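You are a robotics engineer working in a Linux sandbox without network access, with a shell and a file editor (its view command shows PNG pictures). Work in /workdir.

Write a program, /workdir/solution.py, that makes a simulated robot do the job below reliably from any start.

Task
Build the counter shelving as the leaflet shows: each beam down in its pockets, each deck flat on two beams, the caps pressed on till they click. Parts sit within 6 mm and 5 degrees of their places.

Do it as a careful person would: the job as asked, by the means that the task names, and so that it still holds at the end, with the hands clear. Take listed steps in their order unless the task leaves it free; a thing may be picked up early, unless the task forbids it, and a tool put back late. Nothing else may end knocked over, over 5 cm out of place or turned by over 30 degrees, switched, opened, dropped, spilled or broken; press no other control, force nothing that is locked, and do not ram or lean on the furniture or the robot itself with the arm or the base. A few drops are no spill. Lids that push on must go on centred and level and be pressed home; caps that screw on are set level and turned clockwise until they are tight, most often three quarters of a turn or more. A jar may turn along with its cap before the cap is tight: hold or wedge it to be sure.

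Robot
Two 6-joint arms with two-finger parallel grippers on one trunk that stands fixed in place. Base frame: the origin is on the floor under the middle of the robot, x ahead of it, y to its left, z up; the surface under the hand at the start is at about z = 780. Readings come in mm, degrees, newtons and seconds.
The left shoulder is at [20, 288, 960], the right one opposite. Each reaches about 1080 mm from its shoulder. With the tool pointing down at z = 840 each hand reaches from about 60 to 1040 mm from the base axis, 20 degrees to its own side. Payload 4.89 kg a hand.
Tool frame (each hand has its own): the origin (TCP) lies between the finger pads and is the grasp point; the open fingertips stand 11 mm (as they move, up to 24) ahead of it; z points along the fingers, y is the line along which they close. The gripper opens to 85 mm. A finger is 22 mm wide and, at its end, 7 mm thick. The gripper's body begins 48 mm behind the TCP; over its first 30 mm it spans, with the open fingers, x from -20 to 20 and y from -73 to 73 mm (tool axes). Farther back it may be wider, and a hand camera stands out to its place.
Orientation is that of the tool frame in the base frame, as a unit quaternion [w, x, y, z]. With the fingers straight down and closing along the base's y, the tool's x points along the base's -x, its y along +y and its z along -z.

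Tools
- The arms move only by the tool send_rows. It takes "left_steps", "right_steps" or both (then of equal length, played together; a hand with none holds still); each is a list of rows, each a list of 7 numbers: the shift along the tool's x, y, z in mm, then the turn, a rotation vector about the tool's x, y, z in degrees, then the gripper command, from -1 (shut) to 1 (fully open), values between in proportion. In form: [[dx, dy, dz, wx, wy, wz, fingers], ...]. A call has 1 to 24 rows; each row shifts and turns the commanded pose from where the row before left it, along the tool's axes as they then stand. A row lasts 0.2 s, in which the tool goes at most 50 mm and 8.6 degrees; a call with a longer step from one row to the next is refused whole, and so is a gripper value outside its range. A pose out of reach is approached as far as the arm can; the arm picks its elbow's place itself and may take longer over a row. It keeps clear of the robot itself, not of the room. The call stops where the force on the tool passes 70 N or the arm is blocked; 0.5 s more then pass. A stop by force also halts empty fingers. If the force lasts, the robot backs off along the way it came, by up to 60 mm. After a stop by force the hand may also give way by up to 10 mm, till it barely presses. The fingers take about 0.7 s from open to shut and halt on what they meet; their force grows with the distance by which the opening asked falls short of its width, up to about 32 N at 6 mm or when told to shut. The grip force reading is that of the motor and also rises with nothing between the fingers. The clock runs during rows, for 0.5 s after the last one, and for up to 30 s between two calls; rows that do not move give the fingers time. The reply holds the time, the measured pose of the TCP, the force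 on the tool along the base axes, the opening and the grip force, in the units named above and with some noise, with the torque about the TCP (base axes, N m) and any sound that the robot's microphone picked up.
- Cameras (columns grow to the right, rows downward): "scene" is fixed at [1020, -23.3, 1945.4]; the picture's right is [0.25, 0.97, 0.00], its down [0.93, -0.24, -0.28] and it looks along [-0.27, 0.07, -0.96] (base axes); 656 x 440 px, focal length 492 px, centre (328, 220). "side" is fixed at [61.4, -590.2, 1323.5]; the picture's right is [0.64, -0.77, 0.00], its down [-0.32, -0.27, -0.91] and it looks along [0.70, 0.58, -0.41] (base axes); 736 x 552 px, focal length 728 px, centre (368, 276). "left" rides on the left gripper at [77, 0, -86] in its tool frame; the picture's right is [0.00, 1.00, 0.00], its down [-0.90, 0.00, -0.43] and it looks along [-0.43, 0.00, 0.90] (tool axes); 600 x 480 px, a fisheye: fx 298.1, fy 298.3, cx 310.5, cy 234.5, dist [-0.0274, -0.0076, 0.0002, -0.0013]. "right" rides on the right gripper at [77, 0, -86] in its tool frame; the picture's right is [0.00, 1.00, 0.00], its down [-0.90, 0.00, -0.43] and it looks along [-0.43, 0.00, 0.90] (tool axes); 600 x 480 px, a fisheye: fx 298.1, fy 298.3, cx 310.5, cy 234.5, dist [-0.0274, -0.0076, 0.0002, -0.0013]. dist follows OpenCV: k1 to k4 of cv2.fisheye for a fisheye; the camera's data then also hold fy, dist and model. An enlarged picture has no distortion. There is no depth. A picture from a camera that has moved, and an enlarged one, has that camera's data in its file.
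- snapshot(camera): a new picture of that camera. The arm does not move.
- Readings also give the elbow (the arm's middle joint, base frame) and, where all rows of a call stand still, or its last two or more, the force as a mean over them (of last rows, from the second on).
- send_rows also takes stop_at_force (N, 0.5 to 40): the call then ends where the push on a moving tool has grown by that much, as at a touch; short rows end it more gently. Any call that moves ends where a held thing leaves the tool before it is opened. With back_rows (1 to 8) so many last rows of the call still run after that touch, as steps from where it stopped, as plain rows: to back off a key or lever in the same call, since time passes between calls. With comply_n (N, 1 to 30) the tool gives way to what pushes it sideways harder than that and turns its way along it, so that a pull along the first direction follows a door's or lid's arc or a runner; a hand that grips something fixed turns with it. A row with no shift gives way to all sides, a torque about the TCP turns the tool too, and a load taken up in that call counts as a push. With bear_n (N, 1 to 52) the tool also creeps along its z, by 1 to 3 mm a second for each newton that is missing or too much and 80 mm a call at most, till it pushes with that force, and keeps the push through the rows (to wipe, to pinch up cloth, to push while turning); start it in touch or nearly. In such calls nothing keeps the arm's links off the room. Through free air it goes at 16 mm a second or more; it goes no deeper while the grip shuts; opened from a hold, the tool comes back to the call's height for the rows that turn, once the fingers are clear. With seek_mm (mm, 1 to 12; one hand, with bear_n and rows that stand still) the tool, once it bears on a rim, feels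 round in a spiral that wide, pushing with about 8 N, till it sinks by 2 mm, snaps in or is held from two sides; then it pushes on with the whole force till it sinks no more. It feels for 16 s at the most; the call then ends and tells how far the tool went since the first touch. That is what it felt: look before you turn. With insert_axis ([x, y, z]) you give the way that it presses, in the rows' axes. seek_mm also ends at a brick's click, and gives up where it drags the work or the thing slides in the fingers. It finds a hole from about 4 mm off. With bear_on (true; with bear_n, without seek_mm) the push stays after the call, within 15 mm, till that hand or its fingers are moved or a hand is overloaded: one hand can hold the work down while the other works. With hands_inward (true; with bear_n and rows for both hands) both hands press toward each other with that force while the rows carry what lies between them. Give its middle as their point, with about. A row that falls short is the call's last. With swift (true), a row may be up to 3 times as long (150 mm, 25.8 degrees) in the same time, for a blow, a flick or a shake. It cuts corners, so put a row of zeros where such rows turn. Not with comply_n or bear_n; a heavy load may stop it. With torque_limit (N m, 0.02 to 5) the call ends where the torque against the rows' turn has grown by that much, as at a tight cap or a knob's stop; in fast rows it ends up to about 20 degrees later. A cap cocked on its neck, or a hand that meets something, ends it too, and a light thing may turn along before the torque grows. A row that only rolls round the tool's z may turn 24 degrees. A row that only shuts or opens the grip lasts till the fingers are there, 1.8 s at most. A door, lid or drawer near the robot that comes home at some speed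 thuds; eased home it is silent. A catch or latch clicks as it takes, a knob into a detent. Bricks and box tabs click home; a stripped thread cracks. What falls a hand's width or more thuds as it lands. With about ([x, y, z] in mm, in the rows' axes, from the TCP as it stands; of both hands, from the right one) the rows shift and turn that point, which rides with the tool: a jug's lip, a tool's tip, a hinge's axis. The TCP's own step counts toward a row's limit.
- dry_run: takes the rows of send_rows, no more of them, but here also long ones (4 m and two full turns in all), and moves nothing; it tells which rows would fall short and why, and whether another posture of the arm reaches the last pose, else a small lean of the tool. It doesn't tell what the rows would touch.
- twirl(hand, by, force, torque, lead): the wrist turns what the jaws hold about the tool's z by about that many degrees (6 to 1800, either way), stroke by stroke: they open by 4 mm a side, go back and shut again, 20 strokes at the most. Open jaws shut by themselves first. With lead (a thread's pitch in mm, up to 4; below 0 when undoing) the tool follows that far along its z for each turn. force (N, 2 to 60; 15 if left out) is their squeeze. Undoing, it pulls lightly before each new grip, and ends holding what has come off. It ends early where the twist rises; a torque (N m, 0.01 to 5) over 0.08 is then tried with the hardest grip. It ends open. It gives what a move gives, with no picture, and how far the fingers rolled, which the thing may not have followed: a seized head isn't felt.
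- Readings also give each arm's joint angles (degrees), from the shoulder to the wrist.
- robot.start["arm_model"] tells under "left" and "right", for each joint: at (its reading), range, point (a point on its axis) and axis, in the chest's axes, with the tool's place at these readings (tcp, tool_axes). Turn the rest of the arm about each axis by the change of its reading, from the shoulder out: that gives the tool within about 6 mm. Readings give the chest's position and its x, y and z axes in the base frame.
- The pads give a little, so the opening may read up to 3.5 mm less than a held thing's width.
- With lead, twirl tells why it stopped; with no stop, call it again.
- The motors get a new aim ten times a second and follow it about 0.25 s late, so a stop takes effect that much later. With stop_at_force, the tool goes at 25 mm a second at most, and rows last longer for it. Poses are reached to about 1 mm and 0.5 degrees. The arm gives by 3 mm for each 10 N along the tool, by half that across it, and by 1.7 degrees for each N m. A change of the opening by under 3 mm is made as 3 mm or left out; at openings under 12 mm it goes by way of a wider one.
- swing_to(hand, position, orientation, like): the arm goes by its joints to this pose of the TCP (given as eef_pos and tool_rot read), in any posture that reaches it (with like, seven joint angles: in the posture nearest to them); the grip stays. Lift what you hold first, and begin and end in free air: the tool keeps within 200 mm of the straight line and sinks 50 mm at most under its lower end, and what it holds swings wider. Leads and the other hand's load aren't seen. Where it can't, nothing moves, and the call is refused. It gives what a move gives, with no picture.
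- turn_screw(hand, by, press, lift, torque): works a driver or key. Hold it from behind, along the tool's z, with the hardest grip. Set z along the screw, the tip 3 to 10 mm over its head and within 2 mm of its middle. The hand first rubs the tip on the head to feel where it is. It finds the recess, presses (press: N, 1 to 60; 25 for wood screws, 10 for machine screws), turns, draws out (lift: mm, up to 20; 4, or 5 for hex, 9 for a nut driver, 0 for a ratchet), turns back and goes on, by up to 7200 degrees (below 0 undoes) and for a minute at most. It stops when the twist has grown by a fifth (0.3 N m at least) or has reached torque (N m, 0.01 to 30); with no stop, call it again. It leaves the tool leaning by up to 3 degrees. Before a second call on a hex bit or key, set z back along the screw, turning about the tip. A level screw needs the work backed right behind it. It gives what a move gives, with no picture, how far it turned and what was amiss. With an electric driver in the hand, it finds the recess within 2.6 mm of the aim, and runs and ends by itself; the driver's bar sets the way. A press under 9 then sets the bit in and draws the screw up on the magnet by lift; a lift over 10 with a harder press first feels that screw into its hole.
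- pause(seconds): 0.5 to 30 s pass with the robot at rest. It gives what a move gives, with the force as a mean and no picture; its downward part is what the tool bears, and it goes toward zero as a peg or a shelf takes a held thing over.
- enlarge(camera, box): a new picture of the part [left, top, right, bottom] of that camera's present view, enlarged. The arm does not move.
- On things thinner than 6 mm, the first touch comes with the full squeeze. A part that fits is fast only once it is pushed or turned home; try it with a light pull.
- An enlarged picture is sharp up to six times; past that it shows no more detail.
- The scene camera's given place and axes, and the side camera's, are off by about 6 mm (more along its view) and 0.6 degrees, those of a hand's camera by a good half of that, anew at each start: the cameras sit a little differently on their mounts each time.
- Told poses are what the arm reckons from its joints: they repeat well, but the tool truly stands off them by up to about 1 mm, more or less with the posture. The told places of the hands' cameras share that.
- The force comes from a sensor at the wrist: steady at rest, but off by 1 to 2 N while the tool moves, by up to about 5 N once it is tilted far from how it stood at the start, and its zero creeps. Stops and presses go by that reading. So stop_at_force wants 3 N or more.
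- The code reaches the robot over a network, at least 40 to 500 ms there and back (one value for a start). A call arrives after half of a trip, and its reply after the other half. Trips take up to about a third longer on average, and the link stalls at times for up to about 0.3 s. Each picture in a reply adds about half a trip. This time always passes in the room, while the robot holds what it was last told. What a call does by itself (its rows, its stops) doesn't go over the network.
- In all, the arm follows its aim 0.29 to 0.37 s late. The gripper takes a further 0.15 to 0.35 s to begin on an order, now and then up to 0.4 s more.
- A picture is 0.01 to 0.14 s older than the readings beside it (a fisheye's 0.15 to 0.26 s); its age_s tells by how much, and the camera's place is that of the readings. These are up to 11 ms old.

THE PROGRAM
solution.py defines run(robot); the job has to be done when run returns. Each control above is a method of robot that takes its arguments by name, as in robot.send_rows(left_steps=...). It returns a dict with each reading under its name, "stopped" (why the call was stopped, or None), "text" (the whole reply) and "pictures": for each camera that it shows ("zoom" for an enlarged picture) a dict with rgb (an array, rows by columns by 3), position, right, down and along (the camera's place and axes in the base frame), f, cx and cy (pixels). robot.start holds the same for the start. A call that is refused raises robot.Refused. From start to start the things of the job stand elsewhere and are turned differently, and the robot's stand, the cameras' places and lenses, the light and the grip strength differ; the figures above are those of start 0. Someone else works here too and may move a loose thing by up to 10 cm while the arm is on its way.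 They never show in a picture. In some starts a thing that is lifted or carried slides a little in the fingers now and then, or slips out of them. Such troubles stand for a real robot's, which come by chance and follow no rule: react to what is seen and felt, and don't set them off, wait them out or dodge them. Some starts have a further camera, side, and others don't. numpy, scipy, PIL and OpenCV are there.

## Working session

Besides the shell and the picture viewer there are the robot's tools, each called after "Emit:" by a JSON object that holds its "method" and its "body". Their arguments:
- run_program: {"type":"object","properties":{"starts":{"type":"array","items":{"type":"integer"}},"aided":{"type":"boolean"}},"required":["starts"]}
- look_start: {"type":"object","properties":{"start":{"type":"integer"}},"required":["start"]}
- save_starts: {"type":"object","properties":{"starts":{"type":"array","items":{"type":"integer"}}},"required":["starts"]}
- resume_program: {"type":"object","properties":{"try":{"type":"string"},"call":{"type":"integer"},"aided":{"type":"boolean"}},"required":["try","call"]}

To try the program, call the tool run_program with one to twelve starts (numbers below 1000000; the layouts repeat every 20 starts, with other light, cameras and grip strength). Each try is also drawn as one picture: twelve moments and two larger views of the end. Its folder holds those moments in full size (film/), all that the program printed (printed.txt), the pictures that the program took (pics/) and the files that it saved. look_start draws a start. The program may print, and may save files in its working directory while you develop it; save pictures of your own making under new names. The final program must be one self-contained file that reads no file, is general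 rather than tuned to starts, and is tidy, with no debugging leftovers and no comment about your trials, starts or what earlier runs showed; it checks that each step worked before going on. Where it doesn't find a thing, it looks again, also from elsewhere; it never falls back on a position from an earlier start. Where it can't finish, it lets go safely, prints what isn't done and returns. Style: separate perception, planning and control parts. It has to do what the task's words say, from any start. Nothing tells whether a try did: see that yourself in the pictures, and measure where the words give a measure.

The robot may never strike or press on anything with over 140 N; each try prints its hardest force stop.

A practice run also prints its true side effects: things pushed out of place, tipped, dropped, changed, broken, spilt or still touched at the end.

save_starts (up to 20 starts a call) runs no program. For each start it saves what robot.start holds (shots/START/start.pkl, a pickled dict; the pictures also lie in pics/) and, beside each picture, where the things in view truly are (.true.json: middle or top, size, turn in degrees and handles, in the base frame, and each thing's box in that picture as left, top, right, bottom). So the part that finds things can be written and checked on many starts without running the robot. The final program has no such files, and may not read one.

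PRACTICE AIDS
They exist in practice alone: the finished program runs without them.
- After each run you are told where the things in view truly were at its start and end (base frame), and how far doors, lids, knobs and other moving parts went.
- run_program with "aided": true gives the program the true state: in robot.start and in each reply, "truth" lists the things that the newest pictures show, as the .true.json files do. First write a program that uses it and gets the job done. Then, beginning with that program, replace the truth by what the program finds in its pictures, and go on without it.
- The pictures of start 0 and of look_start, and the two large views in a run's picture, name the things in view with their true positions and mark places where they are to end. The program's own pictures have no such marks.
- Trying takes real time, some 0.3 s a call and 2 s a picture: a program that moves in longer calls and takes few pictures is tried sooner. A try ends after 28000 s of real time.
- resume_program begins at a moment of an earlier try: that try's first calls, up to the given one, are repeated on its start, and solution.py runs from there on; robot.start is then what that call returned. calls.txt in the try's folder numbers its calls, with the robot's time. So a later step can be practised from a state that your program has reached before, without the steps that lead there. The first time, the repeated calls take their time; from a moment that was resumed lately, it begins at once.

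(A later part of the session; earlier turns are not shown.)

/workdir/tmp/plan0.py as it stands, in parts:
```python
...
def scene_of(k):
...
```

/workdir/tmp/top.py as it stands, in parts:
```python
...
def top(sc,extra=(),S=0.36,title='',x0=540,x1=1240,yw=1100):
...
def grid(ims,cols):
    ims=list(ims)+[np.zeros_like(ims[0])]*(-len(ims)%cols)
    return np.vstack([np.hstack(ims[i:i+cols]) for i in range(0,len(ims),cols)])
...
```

```bash
cd /workdir; cat src/k_arm.py src/i_views.py src/g_paths.py
```

```text
# ---------------------------------------------------------------- control: arms and cameras

class Trouble(Exception):
    """A step didn't go as planned."""


class Lost(Trouble):
    """A part has left the fingers of a hand."""

    def __init__(self, arm):
        super().__init__(f"a part has slipped out of the {arm.side} hand")
        self.place = arm.T[:3, 3]


class Arm:
    """Turns tool poses into rows, and keeps track of the commanded pose and of what the hand holds."""

    def __init__(self, rig, side):
        self.rig, self.side = rig, side
        self.kinematics = Kinematics(side, rig.robot.start)
        self.aim, self.opening, self.load = self.T, min(self.width, MAX_OPENING), None
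        self.grip, self.trail = 0.0, []
        self.shoulder = self.kinematics.base * self.kinematics.flip
        resting = pose((400, 450 if side == "left" else -450, TABLE_Z + 370), np.diag([-1.0, 1.0, -1.0]))
        self.resting = next(q for q in self.kinematics.inverse(resting) if q[4] > 0)

    def reading(self, name):
        return np.array(self.rig.reply[f"{self.side}_{name}"], float)

    @property
    def T(self):
        w, x, y, z = self.reading("tool_rot")
        return pose(self.reading("eef_pos"), Rotation.from_quat([x, y, z, w]).as_matrix())

    @property
    def q(self):
        return self.reading("joint angles")[[0, 1, 3, 4, 5, 6]]

    @property
    def force(self):
        return self.reading("ft_force")

    @property
    def width(self):
        return float(self.reading("grip_width"))

    @property
    def other(self):
        return self.rig.arms["left" if self.side == "right" else "right"]

    def held(self):
        return Thing(self.load.shape, self.T @ self.load.T)

    def hand(self, T=None):
        return Thing(hand_shape(max(round(self.width), 0)), self.T if T is None else T)

    def sees(self, point):
        """Whether the hand itself leaves its camera a clear line to a point."""
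        return not Solids([self.hand()]).hide((self.T @ CAMERA_MOUNT)[:3, 3], point[None])[0]

    def spheres(self, q):
        T, joints = self.kinematics.chain(q)
        load = [moved(T, self.load.spheres()[::3])] if self.load else []
        return np.vstack([*link_spheres(joints), moved(T, hand_spheres(round(MAX_OPENING))[::4]), *load])

    def parked(self):
        return self.spheres(self.resting)

    @property
    def parked_other(self):
        """The other arm once it has made way. It stays over the bench while it holds something."""
        return self.other.spheres(self.other.q) if self.other.load else self.other.parked

    def space(self, solids):
        return Space(self.kinematics, solids, self.other.spheres(self.other.q), self.width, self.load)

    def back_off(self, solids):
        """Feels its way out of a tight place."""
        door = self.space(solids).exit(self.T)
        if gap(door, self.T)[0] > 1:
            self.reach(door, 5.0, stop_at_force=8)

    def go(self, q, solids):
        """Goes round the solids to a posture, the last stretch by feel if it is tight. Tells whether there was a way."""
        self.back_off(solids)
        space, goal = self.space(solids), self.kinematics.forward(q)
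        door = space.exit(goal)
        points = space.path(self.q, q if door is goal else space.posture(door))
        if points:
            self.follow(points)
            if door is not goal:
                self.creep(goal)
        return bool(points)

    def park(self, solids):
        if not self.load and sweep(self.q, self.resting) > 30 and not self.go(self.resting, solids):
            raise Trouble(f"the {self.side} arm has no way back")

    def send(self, poses, **options):
        """Goes through the poses, a row each. Returns why it was stopped, or None."""
        fingers = 2 * self.opening / MAX_OPENING - 1
        for first in range(0, len(poses), 24):
            chunk = [self.aim, *poses[first:first + 24]]
            steps = [inv(a) @ b for a, b in zip(chunk, chunk[1:])]
            rows = [[*np.round(s[:3, 3], 3).tolist(), *np.round(turn_of(s[:3, :3]), 4).tolist(), fingers] for s in steps]
            stopped = self.rig.call("send_rows", **{self.side + "_steps": rows}, **options)["stopped"]
            self.aim = self.T if stopped else chunk[-1]
            if self.load and self.width < 0.5 * self.grip:
                self.load = None
                raise Lost(self)
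            if stopped:
                return stopped
        distance, angle = gap(self.T, self.aim)
        if distance > 3 + 0.7 * np.linalg.norm(self.force) or angle > 2 + 3 * np.linalg.norm(self.reading("wrist_torque")) \
                or not self.kinematics.inverse(self.aim):
            # Where the arm falls short of a pose, later rows count from where it got.
            self.aim = self.T
        return None

    def follow(self, points, speed=45.0, settle=2):
        """Moves through postures, easing in and out. speed is in mm per row."""
        fine = [self.kinematics.forward(a + (b - a) * t) for a, b in zip(points, points[1:])
                for t in np.linspace(0, 1, 2 + int(sweep(a, b) / 4))[1:]]
        steps = [gap(a, b) for a, b in zip([self.aim] + fine, fine)]
        rows = np.cumsum([max(d / speed, a / min(7.4, speed / 3)) for d, a in steps])
        marks = np.r_[0.5, np.linspace(0.5, rows[-1] - 0.4, 1 + math.ceil(max(rows[-1] - 0.9, 0)))[1:]]
        poses = [fine[min(i, len(fine) - 1)] for i in np.searchsorted(rows, marks)] + [fine[-1]] * (1 + settle)
        self.trail = []
        stopped = self.send(poses)
        if stopped:
            self.rest()
            raise Trouble(f"the {self.side} arm was stopped: {stopped}")
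        if gap(self.T, self.aim)[0] > 3:
            self.aim = self.T

    def straight(self, T, speed=20.0, settle=0, **options):
        """Moves the tool along a line. Returns why it was stopped, or None."""
        distance, angle = gap(self.aim, T)
        self.trail.append(self.aim)
        count = max(1, math.ceil(max(distance / speed, angle / min(7.0, speed / 2))))
        return self.send([blend(self.aim, T, (i + 1) / count) for i in range(count)] + [T] * settle, **options)

    def reach(self, T, speed=20.0, settle=2, **options):
        """As straight, but makes up for the offset between the commanded and the measured pose."""
        return self.straight(pose(T[:3, 3] + self.aim[:3, 3] - self.T[:3, 3], T[:3, :3] @ self.T[:3, :3].T @ self.aim[:3, :3]),
                             speed, settle, **options)

    def creep(self, T, force=6.0, speed=5.0):
        """Reaches a pose by feel, where nothing should be in the way."""
        if self.reach(T, speed, stop_at_force=force):
            self.rest()
            raise Trouble(f"the {self.side} hand met something")

    def retrace(self, mark=0):
        """Goes back along its straight moves, to where it stood when it had made so many of them."""
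        for T in self.trail[mark:][::-1]:
            if gap(self.aim, T)[0] > 3:
                self.straight(T, 5.0, stop_at_force=12)
        del self.trail[mark:]

    def rest(self, rows=3):
        self.send([self.aim] * rows)

    def set_opening(self, opening):
        self.opening = float(np.clip(opening, 0, MAX_OPENING))
        self.send([self.aim])


class Rig:
    """The robot's arms and cameras, and its latest readings."""

    def __init__(self, robot):
        self.robot, self.reply, self.sounds = robot, robot.start, []
        self.arms = {side: Arm(self, side) for side in ("right", "left")}
        self.cameras = {name: Camera(p) for name, p in robot.start["pictures"].items()}

    def call(self, control, **arguments):
        try:
            self.reply = getattr(self.robot, control)(**arguments)
        except self.robot.Refused as refusal:
            raise Trouble(f"{control} was refused: {refusal}") from refusal
        if self.reply.get("heard"):
            self.sounds.append(str(self.reply["heard"]))
        return self.reply

    def picture(self, name, crop):
        zoom = self.robot.enlarge(camera=name, box=crop)["pictures"]["zoom"]
        return View(zoom, self.cameras[name], [arm.hand() for arm in self.arms.values()], self.arms[name].width)

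    def picture_of(self, arm, points):
        """An enlarged picture of those points that a hand's camera has in view, or None."""
        camera = self.cameras[arm.side]
        crop = camera.crop(apply(inv(arm.T @ CAMERA_MOUNT @ camera.correction), points))
        return crop and self.picture(arm.side, crop)


# ---------------------------------------------------------------- planning: viewpoints

# For the left hand, mirrored for the right: the eye, the place on the bench that it looks at, and its roll.
OVERVIEW = [((640, -40, 1180), (790, 240), 45), ((660, 110, 1170), (790, 100), 0), ((690, 420, 1170), (820, 380), -5),
            ((760, 660, 1140), (830, 350), -60), ((870, 540, 1150), (990, 210), -65), ((780, 280, 1200), (970, 260), 0),
            ((760, 440, 1190), (900, 650), 50), ((680, 630, 1170), (830, 670), 0)]
OVERVIEW_CROP, BENCH_MIDDLE = [130, 5, 490, 355], 75.0
WATCHED = {POST: [(s * 11, t * 8, z) for s in (-1, 1) for t in (-1, 1) for z in (-128, -60, 0)],
           BEAM: [(x, 0, z) for x in both(40, 75, 92) for z in (-11, 11)],
           DECK: [(x, y, 4) for x in both(0, 80) for y in both(44)], CAP: padded((0, 0, -4), 12)}
VIEW_DISTANCE = {"post": 230.0, "beam": 200.0, "deck": 210.0, "cap": 170.0}


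def camera_aim(eye, target, roll):
    """The tool pose that puts the hand's camera at eye, with the target clear of the fingers."""
    z = unit(np.subtract(target, eye))
    y = unit(np.cross(z, rot(Z, roll) @ Y))
    return pose(eye, np.column_stack([np.cross(y, z), y, z]) @ rot(X, -13)) @ inv(CAMERA_MOUNT)


def overview_postures(space, side):
    s = 1 if side == "left" else -1
    for (x, y, z), (target_x, target_y), roll in OVERVIEW:
        T = camera_aim((x, BENCH_MIDDLE + s * y, z), (target_x, BENCH_MIDDLE + s * target_y, TABLE_Z + 10), s * roll)
        postures = (space.posture(shifted(T, back * unit((-1, 0.3 * s, 0)))) for back in (0, 30, 60, 100))
        yield from itertools.islice((q for q in postures if q is not None and q[2] > 20 and space.room(q) > 8), 1)


def new_side(eyes, subject):
    """Rates ways of looking: from above, and apart from the earlier ones. A long subject is to be seen round its length."""
    length = subject.T[:3, :3] @ LENGTHS.get(subject.shape, 0 * Z) if subject else 0 * Z
    across = np.eye(3) - 0.8 * np.outer(length, length)
    return lambda way, target: 0.3 * max(angle_between(way, Z) - 30, 0) + sum(
        1.2 * max(32 - angle_between(across @ way, across @ (eye - target)), 0) for eye in eyes)


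def along_level(axis):
    """Rates ways of looking: along a level axis from either end, and from a little above."""
    return lambda way, target: 0.4 * min(angle_between(way, sign * axis + 0.45 * Z) for sign in (1, -1))


def viewpoints(space, start, points, hiders, distance, rating):
    """Postures from which the hand's camera sees most of the points, best first, with their costs."""
    target, options = points.mean(0), []
    for height, bearing, far in itertools.product((82, 65, 48, 32, 18, 9), range(0, 360, 30), (0, 70, 150)):
        way = rot(Z, bearing) @ rot(Y, -height) @ X
        eye = target + (distance + far) * way
        seen = 1 - hiders.hide(eye, points).mean()
        cost = 100 * (1 - seen) + 0.12 * far + rating(way, target)
        for roll in (-90, -45, 0, 45, 90, 180) if seen > 0.1 else ():
            q = space.posture(camera_aim(eye, target, roll))
            if q is not None:
                options.append((cost + 0.02 * sweep(start, q) + comfort_cost(q, space.kinematics), q))
    return ((cost, q) for cost, q in sorted(options, key=lambda option: option[0]) if space.room(q) > 14)


def hidden_places(scene, views):
    """Spots on the bench, in the lee of the stand or the shelving, that fewer than two of the views show."""
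    middle = scene.tray.at[1]
    spots = sheet((scene.tray.at[0] + BENCH_EDGE, FARTHEST - 40), (middle - 700, middle + 700), 35) + (TABLE_Z + 16) * Z
    hiders = Solids(list(filter(None, [scene.stand, *scene.shelving()])))
    spots = spots[hiders.gaps(np.column_stack([spots, np.zeros(len(spots))])) > 6]
    shown = sum((view.contains(view.project(spots)[0]) & ~hiders.hide(view.eye, spots) for view in views), np.zeros(len(spots)))
    return spots[shown < 2]


# ---------------------------------------------------------------- planning: free space and paths

def strung(a, b, radius, count):
    return np.column_stack([np.linspace(a, b, count), np.full(count, radius)])


def link_spheres(joints):
    """Spheres round the upper arm and forearm, and round the wrist."""
    base, elbow, wrist, flange, n, k = joints
    limbs = [strung(base + 138 * n, elbow + 138 * n, 58, 8), strung(elbow, elbow + 138 * n, 60, 3),
             strung(elbow + 7 * n, wrist + 7 * n, 44, 9)]
    hub = flange - 100 * k
    return np.vstack(limbs), np.vstack([strung(wrist - 14 * n, hub, 43, 5), strung(hub - 12 * k, flange + 8 * k, 42, 4)])


class Space:
    """The room that one arm has among things and the other arm, with a load in its hand or without."""

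    def __init__(self, kinematics, solids, other_arm, opening, load=None):
        self.kinematics, self.solids, self.other_arm = kinematics, solids, other_arm
        self.posture, self.hand = kinematics.posture, hand_spheres(max(round(opening), 0))
        self.load = None if load is None else load.spheres()

    def hand_room(self, T, enough=30.0):
        return self.solids.clearance(moved(T, self.hand), enough)

    def load_room(self, T, enough=30.0):
        return enough if self.load is None else self.solids.clearance(moved(T, self.load), enough)

    def arm_room(self, q, enough=30.0):
        """Clearance of the links from things, and of the whole arm from the robot."""
        T, joints = self.kinematics.chain(q)
        limbs, wrist = link_spheres(joints)
        room = min(self.solids.clearance(limbs[8:], enough + 5), self.solids.clearance(wrist, enough + 5)) - 5
        front = moved(T, self.hand[::3] if self.load is None else np.vstack([self.hand[::3], self.load[::3]]))
        room = min(room, sphere_gap(front, limbs) - 5)
        return min(room, sphere_gap(np.vstack([front, limbs, wrist]), self.other_arm) - 8)

    def room(self, q, enough=30.0):
        T = self.kinematics.forward(q)
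        return min(self.hand_room(T, enough), self.load_room(T, enough), self.arm_room(q, enough))

    def line(self, A, B, step=8.0):
        """Postures along a straight move of the tool, or None if the arm can't follow it."""
        distance, angle = gap(A, B)
        postures = []
        for t in np.linspace(0, 1, 2 + int(max(distance, 4 * angle) / step)):
            q = self.posture(blend(A, B, t))
            if q is None or postures and np.abs(q - postures[-1]).max() > 25:
                return None
            postures.append(q)
        return postures

    def exit(self, T, need=14.0):
        """The pose to which a short straight move leads from a tight place into the most room, up to need."""
        q = self.posture(T)
        best, most = T, need if q is None else self.room(q)
        least = min(most, 2.0) - 1
        back, home = -T[:3, 2], unit((self.kinematics.base * self.kinematics.flip - T[:3, 3]) * (1, 1, 0))
        for way in (back, Z, unit(back + Z), unit(back * (1, 1, 0) + 0.2 * Z), unit(home + Z), home, Y, -Y):
            for far in np.arange(6, 150, 6.0) if most < need else ():
                q = self.posture(shifted(T, far * way))
                room = least - 1 if q is None else self.room(q)
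                if room > most + 1:
                    best, most = shifted(T, far * way), room
                if room < least or most >= need:
                    break
        return best

    def free(self, a, b, need):
        """Whether the joints can go straight from a to b; steps as far as the clearance allows."""
        length = max(sweep(a, b), 1e-6)
        done = 0.0
        while done < length:
            room = self.room(a + (b - a) * done / length, 60.0)
            if room < need:
                return False
            done += max(room - need / 2, 5.0) * 1.3
        return True

    def path(self, start, goal, need=12.0):
        """Postures that lead from start to goal, or None."""
        need = max(min(need, self.room(start) - 1, self.room(goal) - 1), -1.0)
        if self.free(start, goal, need):
            return [start, goal]
        for height in (60, 130, 220):
            points = [start, self.raised(start, height), self.raised(goal, height), goal]
            if all(self.free(a, b, need) for a, b in zip(points, points[1:])):
                return self.shortened(points, need)
        points = self.explore(start, goal, need)
        return points and self.shortened(points, need)

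    def raised(self, q, height):
        T = self.kinematics.forward(q)
        inward = unit((self.kinematics.base * self.kinematics.flip - T[:3, 3]) * (1, 1, 0))
        options = (self.posture(shifted(T, height * Z + back * inward)) for back in (0, 40, 100, 180))
        return next((p for p in options if p is not None and p[2] > 20), q)

    def explore(self, start, goal, need, rounds=700):
        """Grows a tree from each end until they meet."""
        trees, rng = [([start], [-1]), ([goal], [-1])], np.random.default_rng(0)
        low = np.maximum(np.minimum(start, goal) - (30, 35, 35, 50, 45, 60), self.kinematics.LOW)
        high = np.minimum(np.maximum(start, goal) + (30, 15, 45, 50, 45, 60), self.kinematics.HIGH)
        low[4] = max(low[4], 16)

        def grow(tree, target, reach):
            nodes, parents = tree
            nearest = int(np.argmin(sweep(np.array(nodes), target)))
            q = nodes[nearest] + (target - nodes[nearest]) * min(1, reach / max(sweep(nodes[nearest], target), 1e-6))
            if self.room(q) < need or not self.free(nodes[nearest], q, need):
                return False
            nodes.append(q)
            parents.append(nearest)
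            return True

        def branch(tree):
            chain, i = [], len(tree[0]) - 1
            while i >= 0:
                chain.append(tree[0][i])
                i = tree[1][i]
            return chain

        for turn in range(rounds):
            one, other = trees[turn % 2], trees[1 - turn % 2]
            if grow(one, rng.uniform(low, high), rng.choice((40, 150))) and grow(other, one[0][-1], 1e6):
                return branch(trees[0])[::-1] + branch(trees[1])[1:]
        return None

    def shortened(self, points, need):
        for _ in range(2):
            points = [p for a, b in zip(points, points[1:]) for p in (a, (a + b) / 2)] + points[-1:]
            kept, i = [points[0]], 0
            while i < len(points) - 1:
                i = next(j for j in range(len(points) - 1, i, -1) if j == i + 1 or self.free(points[i], points[j], need))
                kept.append(points[i])
            points = kept[::-1]
        return points


def sweep(a, b):
    """About how far (mm) the hand and its load move between two postures."""
    d = np.radians(b - a)
    pitch = d[..., 1] + d[..., 2] - d[..., 3]
    return np.sqrt((850 * d[..., 0]) ** 2 + (430 * d[..., 1]) ** 2 + (400 * (d[..., 1] + d[..., 2])) ** 2
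                   + (330 * pitch) ** 2 + (300 * d[..., 4]) ** 2 + (160 * d[..., 5]) ** 2)


def sphere_gap(a, b):
    return float((spatial.distance.cdist(a[:, :3], b[:, :3]) - a[:, 3:] - b[:, 3]).min())
```

```bash
cd /workdir; cat tmp/plan0.py tmp/plan1.py tmp/w7.py tmp/w2.py tmp/top.py; (cd tmp; export OMP_NUM_THREADS=1; ../tmp/build.sh tmp/dev.py; nohup python3 plan1.py > plan1_all.txt 2>&1 &)
```

```text
from data import *
from t13 import SH
START=pickle.load(open('/workdir/shots/0/start.pkl','rb'))
class A:
    def __init__(s,side):
        s.side=side; s.kinematics=Kinematics(side,START); s.shoulder=s.kinematics.base*s.kinematics.flip
    def parked(s):
        T=pose((400,-450*s.kinematics.flip[1],1150),np.diag([-1.,1,-1])); q=next(q for q in s.kinematics.inverse(T) if q[4]>14)
        return np.vstack([*link_spheres(s.kinematics.chain(q)[1]),moved(T,hand_spheres(85))[::4]])
ARMS=[A('right'),A('left')]
ARMS[0].parked_other,ARMS[1].parked_other=ARMS[1].parked(),ARMS[0].parked()
def scene_of(k):
    f=f'cal/c{k}.pkl'
    W=[Thing(SH[a],T,s) for a,T,s in pickle.load(open(f'cal/w{k}.pkl','rb'))]
    W=[t for t in W if t.at[0]>560]
    if not os.path.exists(f):
        views,truth,cams=load(k); learn_table_tone(views); pickle.dump((Clutter(views,W,W[1]),truth),open(f,'wb'))
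    sc=Scene(W[1],W[0],W[2]); sc.loose=W[3:]; sc.clutter,truth=pickle.load(open(f,'rb'))
    for x in truth:
        if 'ving post' in x['name'] and min(np.linalg.norm(t.at-x['centre']) for t in sc.loose)>20:
            sc.loose.append(Thing(POST,pose(x['centre'],rot(Z,x['yaw']+90)@LYING_POST)))
    sc.clutter.taken=sc.clutter.distance<0; sc.clutter.leave_out(sc.things())
    return sc
def say(t):
    R=t.T[:3,:3]; return f'{t.at.round().astype(int)} az{math.degrees(math.atan2(R[1,2],R[0,2])):.0f} el{math.degrees(math.asin(R[2,2])):.0f} roll{math.degrees(math.asin(min(1,abs(R[2,0])))):.0f}'
def job(k):
    sc=scene_of(k); msg=f'== {k} stand pitch {turn_of(sc.stand.T[:3,:3])[1]:.0f} y{sc.stand.at[1]:.0f}\n'; slots=leaflet()[0]
    while slots:
        opts=[]; t0=time.time()
        for p in [t for t in sc.loose if t.shape is POST]:
            pl=Planner(sc,p); d=pl.direct(pl.picks(ARMS,grasps_of(POST)),slots)
            if d: opts.append(d)
        if not opts: break
        pick,pc=min(opts,key=lambda d:d[0].cost+d[1].cost); g=pick.grasp
        msg+=f'  {say(pick.part)} {pick.arm.side} w{g.width} z{g.spot[2]:.0f} tilt{math.degrees(math.asin(-g.T[2,2])):.0f} -> {pc.slot} cost {pick.cost:.0f}+{pc.cost:.0f} lifts{len(pick.lifts)} {time.time()-t0:.0f}s\n'
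        sc.loose.remove(pick.part); slots.remove(pc.slot); sc.built[pc.slot]=Thing(POST,pc.poses[-1])
    for p in [t for t in sc.loose if t.shape is POST]:
        t0=time.time(); pl=Planner(sc,p); a=pl.picks(ARMS,grasps_of(POST)); b=pl.picks(ARMS,skew_grasps_of(POST))
        msg+=f'  LEFT {say(p)} picks {len(a)} ok {sum(pl.complete(x) for x in a[:8])} skew {len(b)} ok {sum(pl.complete(x) for x in b[:8])} {time.time()-t0:.0f}s\n'
    return msg
if __name__=='__main__':
    from multiprocessing import Pool
    cv2.setNumThreads(1); t0=time.time(); print([len(grasps_of(s)) for s in(POST,BEAM,DECK,CAP)],len(skew_grasps_of(POST)),time.time()-t0)
    for m in Pool(2).imap(job,[int(a) for a in sys.argv[1:]] or [k for k in KS if k!=14]): print(m,end='',flush=True)
from top import *
def simulate(sc,shape,k,count,moves=14):
    msg=f'== {k} {shape.kind}:'; ims=[]
    for it in range(moves):
        if not count: break
        t0=time.time(); parts=[t for t in sc.loose if t.shape is shape]
        mv=next_move(sc,ARMS,parts) or next_move(sc,ARMS,in_the_way(sc,parts))
        if not mv: msg+=f' STUCK {[say(p) for p in parts]} {time.time()-t0:.0f}s'; ims.append(top(sc,title=f'{k} stuck',S=.3)[0]); break
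        if isinstance(mv,Pick):
            pl=Planner(sc,mv.part,ARMS); g=mv.grasp; pc=mv.part.shape is shape and pl.insertion(mv.arm,g)
            if pc:
                msg+=f' direct {mv.arm.side[0]} c{mv.cost:.0f} {time.time()-t0:.0f}s;'
                sc.loose.remove(mv.part); sc.built[pc.slot]=Thing(shape,pc.poses[-1]); count-=1; continue
            pc=pl.staging(mv.arm,g)
            msg+=f' STAGE {mv.part.shape.kind} c{mv.cost:.0f} {time.time()-t0:.0f}s;'
            mv.part.T=pc.poses[-1]; continue
        dr=mv; z=dr.tools[0][:3,2]
        msg+=f' {"PRESS" if dr.pressed else "PUSH"} {dr.arm.side[0]} n{len(dr.tools)-1} az{math.degrees(math.atan2(z[1],z[0])):.0f} p{math.degrees(math.asin(-z[2])):.0f} {time.time()-t0:.0f}s;'
        im,px=top(sc,[Thing(dr.part.shape,dr.end)],title=f'{k} {"press" if dr.pressed else "push"}',S=.3); a,b,c=px([apply(dr.tools[0],22*Z),apply(dr.tools[-1],22*Z),apply(dr.tools[0],-120*Z)])
        cv2.line(im,tuple(a),tuple(b),(0,0,255),2,cv2.LINE_AA,4); cv2.line(im,tuple(a),tuple(c),(0,200,255),2,cv2.LINE_AA,4); ims.append(im)
        dr.part.T=dr.end; sc.drag_goals[dr.part]=dr.goals
    return msg,ims
def job(k): return simulate(scene_of(k),POST,k,4)
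if __name__=='__main__':
    from multiprocessing import Pool
    cv2.setNumThreads(1); ims=[]
    for m,i in Pool(2).imap(job,[int(a) for a in sys.argv[1:]] or [k for k in KS if k!=14]): print(m,flush=True); ims+=i
    cv2.imwrite('m1.png',grid(ims,4))
from plan1 import *
def job(a):
    k,sh=a; sc=scene_of(k); posts=[t for t in sc.loose if t.shape is POST]; keep=max(posts,key=lambda p:p.at[1])
    for p in posts:
        if p is not keep: sc.loose.remove(p)
    sc.stand.T=shifted(sc.stand.T,np.array(sh,float)); sc.clutter.leave_out([sc.stand])
    pl=DragPlanner(sc,keep,ARMS); n=[(c.round().astype(int).tolist(),int(w[2]),len([t for a in ARMS for t in pl.touches(a,c,w)])) for c,w in pl.contacts()]
    m,i=simulate(sc,POST,k,1); return f'{sh} {[x for x in n if x[2]]} '+m,i[:2]
from multiprocessing import Pool
cv2.setNumThreads(1); ims=[]
for m,i in Pool(2).imap(job,[(k,sh) for sh in((0,42,0),(-12,40,0)) for k in(7,19)]): print(m,flush=True); ims+=i
cv2.imwrite('m1.png',grid(ims,4))
from replay import *
from top import top,grid
ims=[]
for run,c in(('029_start103',348),('029_start117',303),('029_start121',521)):
    sc,cams=state(run,c)
    print(run,[say(p) for p in sc.loose if p.shape is POST])
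    ims+=[top(sc,S=.45,yw=1450)[0]]
    for p in [p for p in sc.loose if p.shape is POST]:
        pl=DragPlanner(sc,p,ARMS); H=[pl.handy_poses(s) for s in(1,-1)]
        print(say(p),[len(h) for h in H],[(c.round().astype(int).tolist(),w.round(1).tolist(),len([t for a in ARMS for t in pl.touches(a,c,w)])) for c,w in pl.contacts() if any(t for a in ARMS for t in pl.touches(a,c,w))])
fs=[cv2.imread(f) for f in sorted(glob.glob('/workdir/runs/029_start121/pics/*_zoom.png'),key=lambda f:int(os.path.basename(f).split('_')[0]))[:2]]
ims.append(cv2.resize(np.hstack(fs),ims[0].shape[1::-1]))
cv2.imwrite('m1.png',grid(ims,2))
from plan0 import *
COL={'post':(40,40,40),'beam':(160,140,0),'deck':(90,160,160),'cap':(0,90,255),'base':(170,130,130),'tray':(190,205,190),'stand':(255,120,200)}
def top(sc,extra=(),S=0.36,title='',x0=540,x1=1240,yw=1100):
    yc=sc.tray.at[1]; im=np.full((int((x1-x0)*S),int(yw*S),3),245,np.uint8)
    def px(P): P=np.atleast_2d(P); return (np.c_[(yc+yw/2-P[:,1])*S,(x1-P[:,0])*S]*16).round().astype(np.int32)
    occ=np.argwhere(sc.clutter.distance[:,:,:6].min(2)<=0)*8+Clutter.LOW[:2]
    for p in px(occ)//16: cv2.rectangle(im,tuple(p-1),tuple(p+1),(190,190,220),-1)
    for t in [sc.tray,sc.base]+sorted(sc.loose+list(sc.built.values()),key=lambda t:t.at[2])+[sc.stand]+list(extra):
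        for n,s in enumerate(t.shape.solids):
            h=cv2.convexHull(px(apply(t.T,s))); c=COL[t.shape.kind]
            if t.shape is STAND: cv2.polylines(im,[h],True,c if n<2 else (255,0,0),1,cv2.LINE_AA,4)
            elif any(t is e for e in extra): cv2.polylines(im,[h],True,(0,0,255),1,cv2.LINE_AA,4)
            else: cv2.fillConvexPoly(im,h,c if t.shape is not TRAY or n<3 else (90,150,210),cv2.LINE_AA,4)
        if t.shape is POST: cv2.circle(im,tuple(px(apply(t.T,(0,0,-118)))[0]),40,(0,220,0),-1,cv2.LINE_AA,4)
    for y in(-420,420): cv2.circle(im,tuple(px([60,y,0])[0]),int(923*S*16),(0,170,0),1,cv2.LINE_AA,4)
    cv2.putText(im,title,(3,14),0,.5,(0,0,255),1); cv2.rectangle(im,(0,0),(im.shape[1]-1,im.shape[0]-1),(0,0,0),1)
    return im,px
def grid(ims,cols):
    ims=list(ims)+[np.zeros_like(ims[0])]*(-len(ims)%cols)
    return np.vstack([np.hstack(ims[i:i+cols]) for i in range(0,len(ims),cols)])
if __name__=='__main__':
    cv2.imwrite('m1.png',grid([top(scene_of(k),title=str(k))[0] for k in KS if k!=14],4))
```

```bash
cd /workdir/tmp; export OMP_NUM_THREADS=1; cat > w8.py <<'E'
from top import *
cv2.imwrite('m2.png',grid([top(scene_of(k),title=str(k),S=.5,yw=1300)[0] for k in (1,2,3,7,15,19,17,12,16)],3))
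E
python3 w8.py; cat ../src/c_shapes.py | sed -n 1,347p
```

```text
# ---------------------------------------------------------------- shapes (mm)

CORNER_SIGNS = np.array(list(itertools.product((-1, 1), repeat=3)), float)
FACE_CORNERS = [(0, 1, 3, 2), (4, 6, 7, 5), (0, 4, 5, 1), (2, 3, 7, 6), (0, 2, 6, 4), (1, 5, 7, 3)]

# What sets a surface off from its surroundings, as weights on log red, green and blue.
ANY = np.zeros(3)
LIGHT = np.ones(3) / 3
DARK = -LIGHT
TEAL = np.array([-1.0, 0.5, 0.5])
ORANGE = np.array([1.0, -0.5, -0.5]) * 0.6


def block(x, y, z):
    return np.array(list(itertools.product(sorted(x), sorted(y), sorted(z))), float)


def box(half_x, half_y, z):
    return block((-half_x, half_x), (-half_y, half_y), z)


def padded(points, margin):
    return (np.reshape(points, (-1, 1, 3)) + margin * CORNER_SIGNS).reshape(-1, 3)


def tapered(half_low, half_high, z):
    corners = box(1, 1, z)
    corners[0::2, :2] *= half_low
    corners[1::2, :2] *= half_high
    return corners


def planes_of(corners):
    """Outward planes (normal, offset) of a six-sided piece."""
    faces = corners[FACE_CORNERS]
    normals = np.cross(faces[:, 2] - faces[:, 0], faces[:, 3] - faces[:, 1])
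    normals /= np.linalg.norm(normals, axis=1, keepdims=True)
    middles = faces.mean(1)
    normals *= np.sign(((middles - corners.mean(0)) * normals).sum(1))[:, None]
    return np.column_stack([normals, (normals * middles).sum(1)])


def fill(corners, radius):
    """Spheres (x, y, z, r) that stand in for a box."""
    low, high = corners.min(0), corners.max(0)
    radius = min(radius, (high - low).min() / 2)
    rows = [np.linspace(a + radius, b - radius, 1 + math.ceil((b - a - 2 * radius) / max(1.2 * radius, 4.5) - 0.01))
            for a, b in zip(low, high)]
    return np.array([[*p, radius] for p in itertools.product(*rows)])


class Shape:
    """A rigid thing: solid pieces, and points on the edges that show in pictures.

    An edge point has a place, a tangent, the normals of its two faces, the way out of the
    surface and the surface's contrast. Outline points show only where one face is turned away."""

    def __init__(self, kind, solids, spacing=6.0, symmetries=None):
        self.kind, self.solids, self.spacing = kind, np.array(solids), spacing
        self.planes = np.array([planes_of(c) for c in solids])
        self.symmetries = [pose(rotation=R) for R in symmetries or (np.eye(3), rot(Z, 180))]
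        self.edges = np.zeros((0, 20))
        self.spheres, self.coloured = np.zeros((0, 4)), slice(None)

    def line(self, a, b, face, other, out, contrast, outline, detail=0.0):
        a, b = np.asarray(a, float), np.asarray(b, float)
        count = max(1, round(np.linalg.norm(b - a) / self.spacing))
        rows = [[*(a + (b - a) * (i + 0.5) / count), *unit(b - a), *face, *other, *unit(out), *contrast, outline, detail]
                for i in range(count)]
        self.edges = np.vstack([self.edges, rows])

    def outline(self, corners, contrast, shortest=3.5, without=(), creases=False):
        normals = planes_of(corners)[:, :3]
        for i, j in itertools.combinations(range(6), 2):
            ends = corners[sorted(set(FACE_CORNERS[i]) & set(FACE_CORNERS[j]))]
            if len(ends) == 2 and np.linalg.norm(ends[1] - ends[0]) >= shortest and not {i, j} & set(without):
                self.line(*ends, normals[i], normals[j], normals[i] + normals[j], contrast, True)
                if creases:
                    self.line(*ends, normals[i], normals[j], normals[i] + normals[j], ANY, False)

    def patch(self, points, normal, contrast, detail=0.0, closed=True, hole=False):
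        """The border of a flat patch; detail is its least size, for views too coarse to show it."""
        points = np.asarray(points, float)
        for a, b in list(zip(points, np.roll(points, -1, 0)))[:None if closed else -1]:
            out = np.cross(b - a, normal)
            out *= math.copysign(1, out @ (a - points.mean(0))) * (-1 if hole else 1)
            self.line(a, b, normal, normal, out, contrast, False, detail)


POST_LENGTH, POCKET_FLOOR, POCKET_HEIGHT, LEVEL_PITCH = 250.0, 62.0, 18.0, 75.0
SOCKET_X, SOCKET_Y, SOCKET_DEPTH, PLATE_THICKNESS, MAT_THICKNESS = 40.0, 110.0, 34.0, 8.0, 8.0
BEAM_HEIGHT, DECK_CLEAT, CAP_HEIGHT, CAP_ROOF = 22.0, 7.0, 18.0, 5.5


def post_shape():
    """Origin in the middle, z toward the top end, x toward the pockets."""
    pockets = [block((10 * s, 22 * s), (-6, 6), (-67 + LEVEL_PITCH * k, -45 + LEVEL_PITCH * k))
               for k in range(3) for s in (-1, 1)]
    shape = Shape("post", [box(10, 7, (-125, 125))] + pockets, 7.0)
    shape.outline(box(10, 7, (-122.5, 122.5)), DARK, without=(4, 5))
    shape.outline(tapered((9, 6), (10, 7), (-125, -122.5)), DARK)
    shape.outline(tapered((10, 7), (9, 6), (122.5, 125)), DARK)
    for pocket in pockets:
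        shape.outline(pocket, ANY)
    for side, k in itertools.product((-1, 1), range(10)):
        z, y = -73.0 + 19 * k, 7.0 * side
        head = [(3.5 * math.sin(a), y, z - 3.5 * math.cos(a)) for a in np.radians([45, 135, 225, 315])]
        shape.patch(np.array(head) * [1.29, 1, 1.29] - [0, 0, 0.29 * z], side * Y, LIGHT, 5.0, closed=False)
        shape.line((-1.5, y, z - 7.6), (1.5, y, z - 7.6), side * Y, side * Y, -Z, LIGHT, False, 3.0)
    shape.spheres = np.vstack([fill(shape.solids[0], 7)] + [fill(p, 6) for p in pockets])
    shape.coloured = np.abs(shape.spheres[:, 0]) < 10
    return shape


def bar_shape():
    """A post's long edges alone."""
    shape = Shape("post", [box(10, 7, (-125, 125))], 12.0)
    shape.outline(box(10, 7, (-108, 108)), DARK, without=(4, 5))
    return shape


def beam_shape():
    """Origin in the middle, x along the beam, z up. The end tabs taper to an edge that is flush with the underside."""
    tabs = [block((85.5 * s, 98.5 * s), (-1.5, 1.5), (-11, 8)) for s in (-1, 1)]
    shape = Shape("beam", [box(85.5, 4, (-11, 11))] + tabs, 5.0)
    shape.outline(box(85.4, 3.85, (-10.85, 10.85)), TEAL, without=(0, 1), creases=True)
    for s, tab in zip((-1, 1), tabs):
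        shape.outline(block((86 * s, 98.4 * s), (-1.4, 1.4), (-10.7, 8)), TEAL, 2.0, without=((1 - s) // 2,))
        for side in (-Y, Y):
            shape.patch([(x * s, 1.5 * side[1], -8.4) for x in (86, 98)], side, ANY, 2.5, closed=False)
    shape.spheres = np.vstack([fill(shape.solids[0], 4)] + [fill(t, 1.5) for t in tabs])
    return shape


def deck_shape():
    """Origin in the middle of the plate's underside, x along the deck, z up."""
    plate, handle, cleats = box(84, 44, (0, 4)), box(2.5, 38, (4, 30)), box(70, 35, (-DECK_CLEAT, 0))
    shape = Shape("deck", [plate, handle, cleats], 7.0)
    shape.patch(plate[[1, 3, 7, 5]], Z, ANY)
    for s in (-1, 1):
        shape.line((2.4 * s, -32, 30), (2.4 * s, 32, 30), Z, Z, s * X, LIGHT, False)
        shape.line((2.5 * s, -38, 4), (2.5 * s, 38, 4), s * X, s * X, -Z, ANY, False)
    shape.spheres = np.vstack([fill(box(84, 44, (-2, 6)), 4), fill(handle, 2.5)])
    shape.coloured = shape.spheres[:, 2] > 26
    return shape


def cap_shape():
    """Origin in the middle, x along the long side, z toward the closed top."""
    shape = Shape("cap", [box(13, 10, (-9, 9))], 3.5)
    shape.outline(box(12.9, 9.9, (-9, 8.8)), ORANGE)
    shape.spheres = fill(shape.solids[0], 5)
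    return shape


def base_shape():
    """Origin in the middle of the plate's top, y along the shelving."""
    plate = box(67.3, 139.2, (-PLATE_THICKNESS, 0))
    sockets = [box(10.9, 13.9, (0, SOCKET_DEPTH)) + (SOCKET_X * i, SOCKET_Y * j, 0) for i in (-1, 1) for j in (-1, 1)]
    shape = Shape("base", [plate] + sockets, 5.0)
    for socket in sockets:
        middle = socket[1::2].mean(0)
        shape.patch(socket[[1, 3, 7, 5]], Z, LIGHT)
        shape.patch(box(9.3, 12.3, (0, 0))[[1, 3, 7, 5]] + middle, Z, LIGHT, 2.0, hole=True)
        shape.outline(socket, DARK, without=(5,))
    shape.spacing = 15.0
    shape.patch(plate[[1, 3, 7, 5]], Z, ANY)
    return shape


def tray_shape():
    """The U-shaped mat with its beam rails and post holders. Origin on its top, under the base."""
    front, bay, back, inner, outer = -62.0, 85.0, 278.0, 217.7, 440.0
    mats = [block((front, back), (s * inner, s * outer), (-MAT_THICKNESS, 0)) for s in (-1, 1)]
    mats.append(block((front, bay), (-inner, inner), (-MAT_THICKNESS, 0)))
    rails = [box(2, 60, (0, 8)) + (-42.5 + 33.06 * k + s * 7.3, -329.5, 0) for k in range(6) for s in (-1, 1)]
    holders = [box(13.5, 16.3, (0, 30)) + (x, y, 0) for x in (175, 242.5) for y in (-274.3, -374.2)]
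    shape = Shape("tray", mats + rails + holders, 23.0, [np.eye(3)])
    rim = [(front, -outer), (back, -outer), (back, -inner), (bay, -inner), (bay, inner), (back, inner), (back, outer), (front, outer)]
    for a, b in zip(rim, rim[1:] + rim[:1]):
        out = unit(np.cross((*np.subtract(b, a), 0), Z))
        for z, face in ((0, Z), (-MAT_THICKNESS, -Z)):
            shape.line((*a, z), (*b, z), face, out, out, 0.8 * TEAL + 0.3 * DARK, True)
    shape.spacing = 7.0
    for holder in holders:
        shape.outline(holder, ORANGE)
    return shape


STAND_HALF_WIDTH, STAND_PANEL, STAND_FOLD = 210.0, 299.0, rot(Y, -60.4)


def stand_shape():
    """The leaflet's stand. Origin in the middle of its fold, x along its foot plate."""
    panel = block((0, STAND_PANEL), (-STAND_HALF_WIDTH, STAND_HALF_WIDTH), (-3, 0)) @ STAND_FOLD.T + 2.5 * Z
    plate = block((0, 192), (-STAND_HALF_WIDTH, STAND_HALF_WIDTH), (-1, 3))
    gusset = np.array([(x, y, z) for pair in (((0, 0), (120, 208)), ((180, 0), (123, 208))) for y in (-1.5, 1.5) for x, z in pair])
    shape = Shape("stand", [panel, plate, gusset + 126 * Y, gusset - 126 * Y], 14.0, [np.eye(3)])
    shape.outline(panel, LIGHT)
    shape.outline(plate, LIGHT)
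    return shape


POST, BAR, BEAM, DECK, CAP = post_shape(), bar_shape(), beam_shape(), deck_shape(), cap_shape()
BASE, TRAY, STAND = base_shape(), tray_shape(), stand_shape()
LENGTHS = {POST: Z, BEAM: X}
MATS, FITTINGS = Shape("mats", TRAY.solids[:3]), Shape("fittings", TRAY.solids[3:])

MAX_OPENING = 85.0
CAMERA_MOUNT = pose((77, 0, -86), np.column_stack([Y, (-0.9027, 0, -0.4303), (-0.4303, 0, 0.9027)]))


def fingertip(opening):
    """How far the fingertips stand ahead of the TCP."""
    return 24.5 - 57.0 + math.sqrt(57.0 ** 2 - (opening / 2 - 5.2) ** 2) + 0.5 * opening / MAX_OPENING


def hand_blocks(opening):
    """The gripper's pieces, each with the radius of the spheres that fill it."""
    half, tip = opening / 2, fingertip(opening)
    elbow, elbow_z = 61 + 12 * math.sin(opening / MAX_OPENING * math.pi / 2), -61 - 0.3 * opening
    pieces = [(box(20, 42, (-100, -47)), 14), (block((-55, -30), (-17, 17), (-119, -81)), 12),
              (block((64, 97), (-15, 15), (-115, -82)), 14), (block((37, 68), (-6, 6), (-124, -102)), 6)]
    for s in (-1, 1):
        middle = (half + 29 + elbow) / 2
        pieces += [(block((-11, 11), (s * half, s * (half + 6.6)), (tip - 37.5, tip)), 3.3),
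                   (block((-7.5, 7.5), (s * (half + 5), s * (half + 12.5)), (tip - 40, tip - 6)), 3.8),
                   (block((-19, 19), (s * (half + 1), s * (half + 30)), (tip - 54, tip - 38)), 8),
                   (block((-15, 15), (s * (middle - 18), s * (middle + 4)), (elbow_z + 6, tip - 50)), 9),
                   (block((-15, 15), (s * 40, s * elbow), (elbow_z - 12, elbow_z + 12)), 10)]
    return pieces


@functools.lru_cache(None)
def hand_spheres(opening):
    body = [[0, 0, z, 39.0] for z in np.linspace(-125, -262, 8)] + [[0, 0, -108, 30.0]]
    return np.vstack([fill(c, r) for c, r in hand_blocks(opening)] + [body])


@functools.lru_cache(None)
def hand_shape(opening):
    """The gripper as something that hides things in pictures."""
    links = [block((-20, 20), (s * 6, s * (opening / 2 + 10)), (-50, fingertip(opening) - 38)) for s in (-1, 1)]
    return Shape("hand", [c for c, _ in hand_blocks(opening)] + links + [box(39, 39, (-300, -100))])


def finger_shape():
    """The edges of the wide open pads that the hand's own camera sees."""
    shape = Shape("fingers", [box(1, 1, (-60, -58))], 1.5)
    half, tip, back = 42.6, 11.1, -26.35
    for s in (-1, 1):
        rubber, inner, outer = s * half, s * (half + 1.31), s * (half + 6.43)
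        for a, b, face, out, contrast in (
                ((11, inner, back + 2), (11, inner, back + 29), X, -s * Y, LIGHT),
                ((11, outer, back + 2), (11, outer, back + 20), X, s * Y, LIGHT),
                ((7, inner + 0.5 * s, back), (7, inner + 3.5 * s, back), -Z, -X, LIGHT),
                ((7.5, inner, back), (10.7, inner, back), -Z, -s * Y, LIGHT),
                ((-11.1, rubber, back + 3), (-11.1, rubber, back + 28), -s * Y, -X, DARK),
                ((-6, rubber, tip), (6, rubber, tip), -s * Y, Z, DARK)):
            shape.line(a, b, face, face, out, contrast, False)
    return shape


class Thing:
    """A shape at a pose in the base frame."""

    def __init__(self, shape, T, score=1.0, support=0.0):
        self.shape, self.T, self.score, self.support, self.merit = shape, T, score, support, score

    @property
    def at(self):
        return self.T[:3, 3]

    def planes(self):
        normals = self.shape.planes[..., :3] @ self.T[:3, :3].T
        return np.concatenate([normals, self.shape.planes[..., 3:] + (normals @ self.at)[..., None]], -1)

    def corners(self):
        return apply(self.T, self.shape.solids.reshape(-1, 3))

    def spheres(self):
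        return moved(self.T, self.shape.spheres)


def joined(things):
    """Several things as a rigid one, in the frame of the first."""
    offsets = [inv(things[0].T) @ thing.T for thing in things]
    shape = Shape("shelving", np.concatenate([apply(T, thing.shape.solids) for T, thing in zip(offsets, things)]))
    for T, thing in zip(offsets, things):
        edges = thing.shape.edges.copy()
        edges[:, :15] = (edges[:, :15].reshape(-1, 3) @ T[:3, :3].T).reshape(-1, 15)
        edges[:, :3] += T[:3, 3]
        shape.edges = np.vstack([shape.edges, edges])
    return Thing(shape, things[0].T)


def moved(T, spheres):
    return np.column_stack([apply(T, spheres[:, :3]), spheres[:, 3]])


class Solids:
    """Things merged for distance and line-of-sight questions."""

    def __init__(self, things, clutter=None):
        self.clutter = clutter
        self.planes = np.concatenate([t.planes() for t in things]) if things else np.zeros((0, 6, 4))

    @staticmethod
    def distances(planes, points):
        d = (points @ planes[..., :3].reshape(-1, 3).T - planes[..., 3].ravel()).reshape(len(points), -1, 6)
        outside = np.maximum(d, 0)
        return np.sqrt(np.einsum("ijk,ijk->ij", outside, outside)) + np.minimum(d.max(2), 0)

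    def near(self, points, reach):
        middle = (points.min(0) + points.max(0)) / 2
        reach += np.linalg.norm(points - middle, axis=1).max()
        return self.planes[self.distances(self.planes, middle[None])[0] < reach] if len(self.planes) else self.planes

    def clearance(self, spheres, enough=30.0):
        """Least distance between the spheres and the solids, counted up to enough."""
        enough = min(enough, self.clutter.clearance(spheres)) if self.clutter else enough
        planes = self.near(spheres[:, :3], spheres[:, 3].max() + max(enough, 0))
        if not len(planes):
            return enough
        return min(enough, float((self.distances(planes, spheres[:, :3]).min(1) - spheres[:, 3]).min()))

    def gaps(self, spheres):
        """Distance of each sphere from the solids, counted up to 30."""
        planes = self.near(spheres[:, :3], 45.0)
        return self.distances(planes, spheres[:, :3]).min(1) - spheres[:, 3] if len(planes) else np.full(len(spheres), 30.0)

    def entry(self, eye, rays, skin=0.0):
        """At what multiple of each ray it first enters a solid that is shrunk by skin; infinite if never."""
        if not len(self.planes) or not len(rays):
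            return np.full(len(rays), np.inf)
        normals = self.planes[..., :3].reshape(-1, 3)
        rate = rays @ normals.T
        rate[np.abs(rate) < 1e-9] = 1e-9
        t = (self.planes[..., 3].ravel() - skin - normals @ eye) / rate
        enter = np.where(rate < 0, t, 0).reshape(len(rays), -1, 6).max(2)
        leave = np.where(rate > 0, t, np.inf).reshape(len(rays), -1, 6).min(2)
        return np.where((enter > 0) & (enter < leave), enter, np.inf).min(1)

    def hide(self, eye, points):
        return self.entry(eye, points - eye, 0.4) < 1
```

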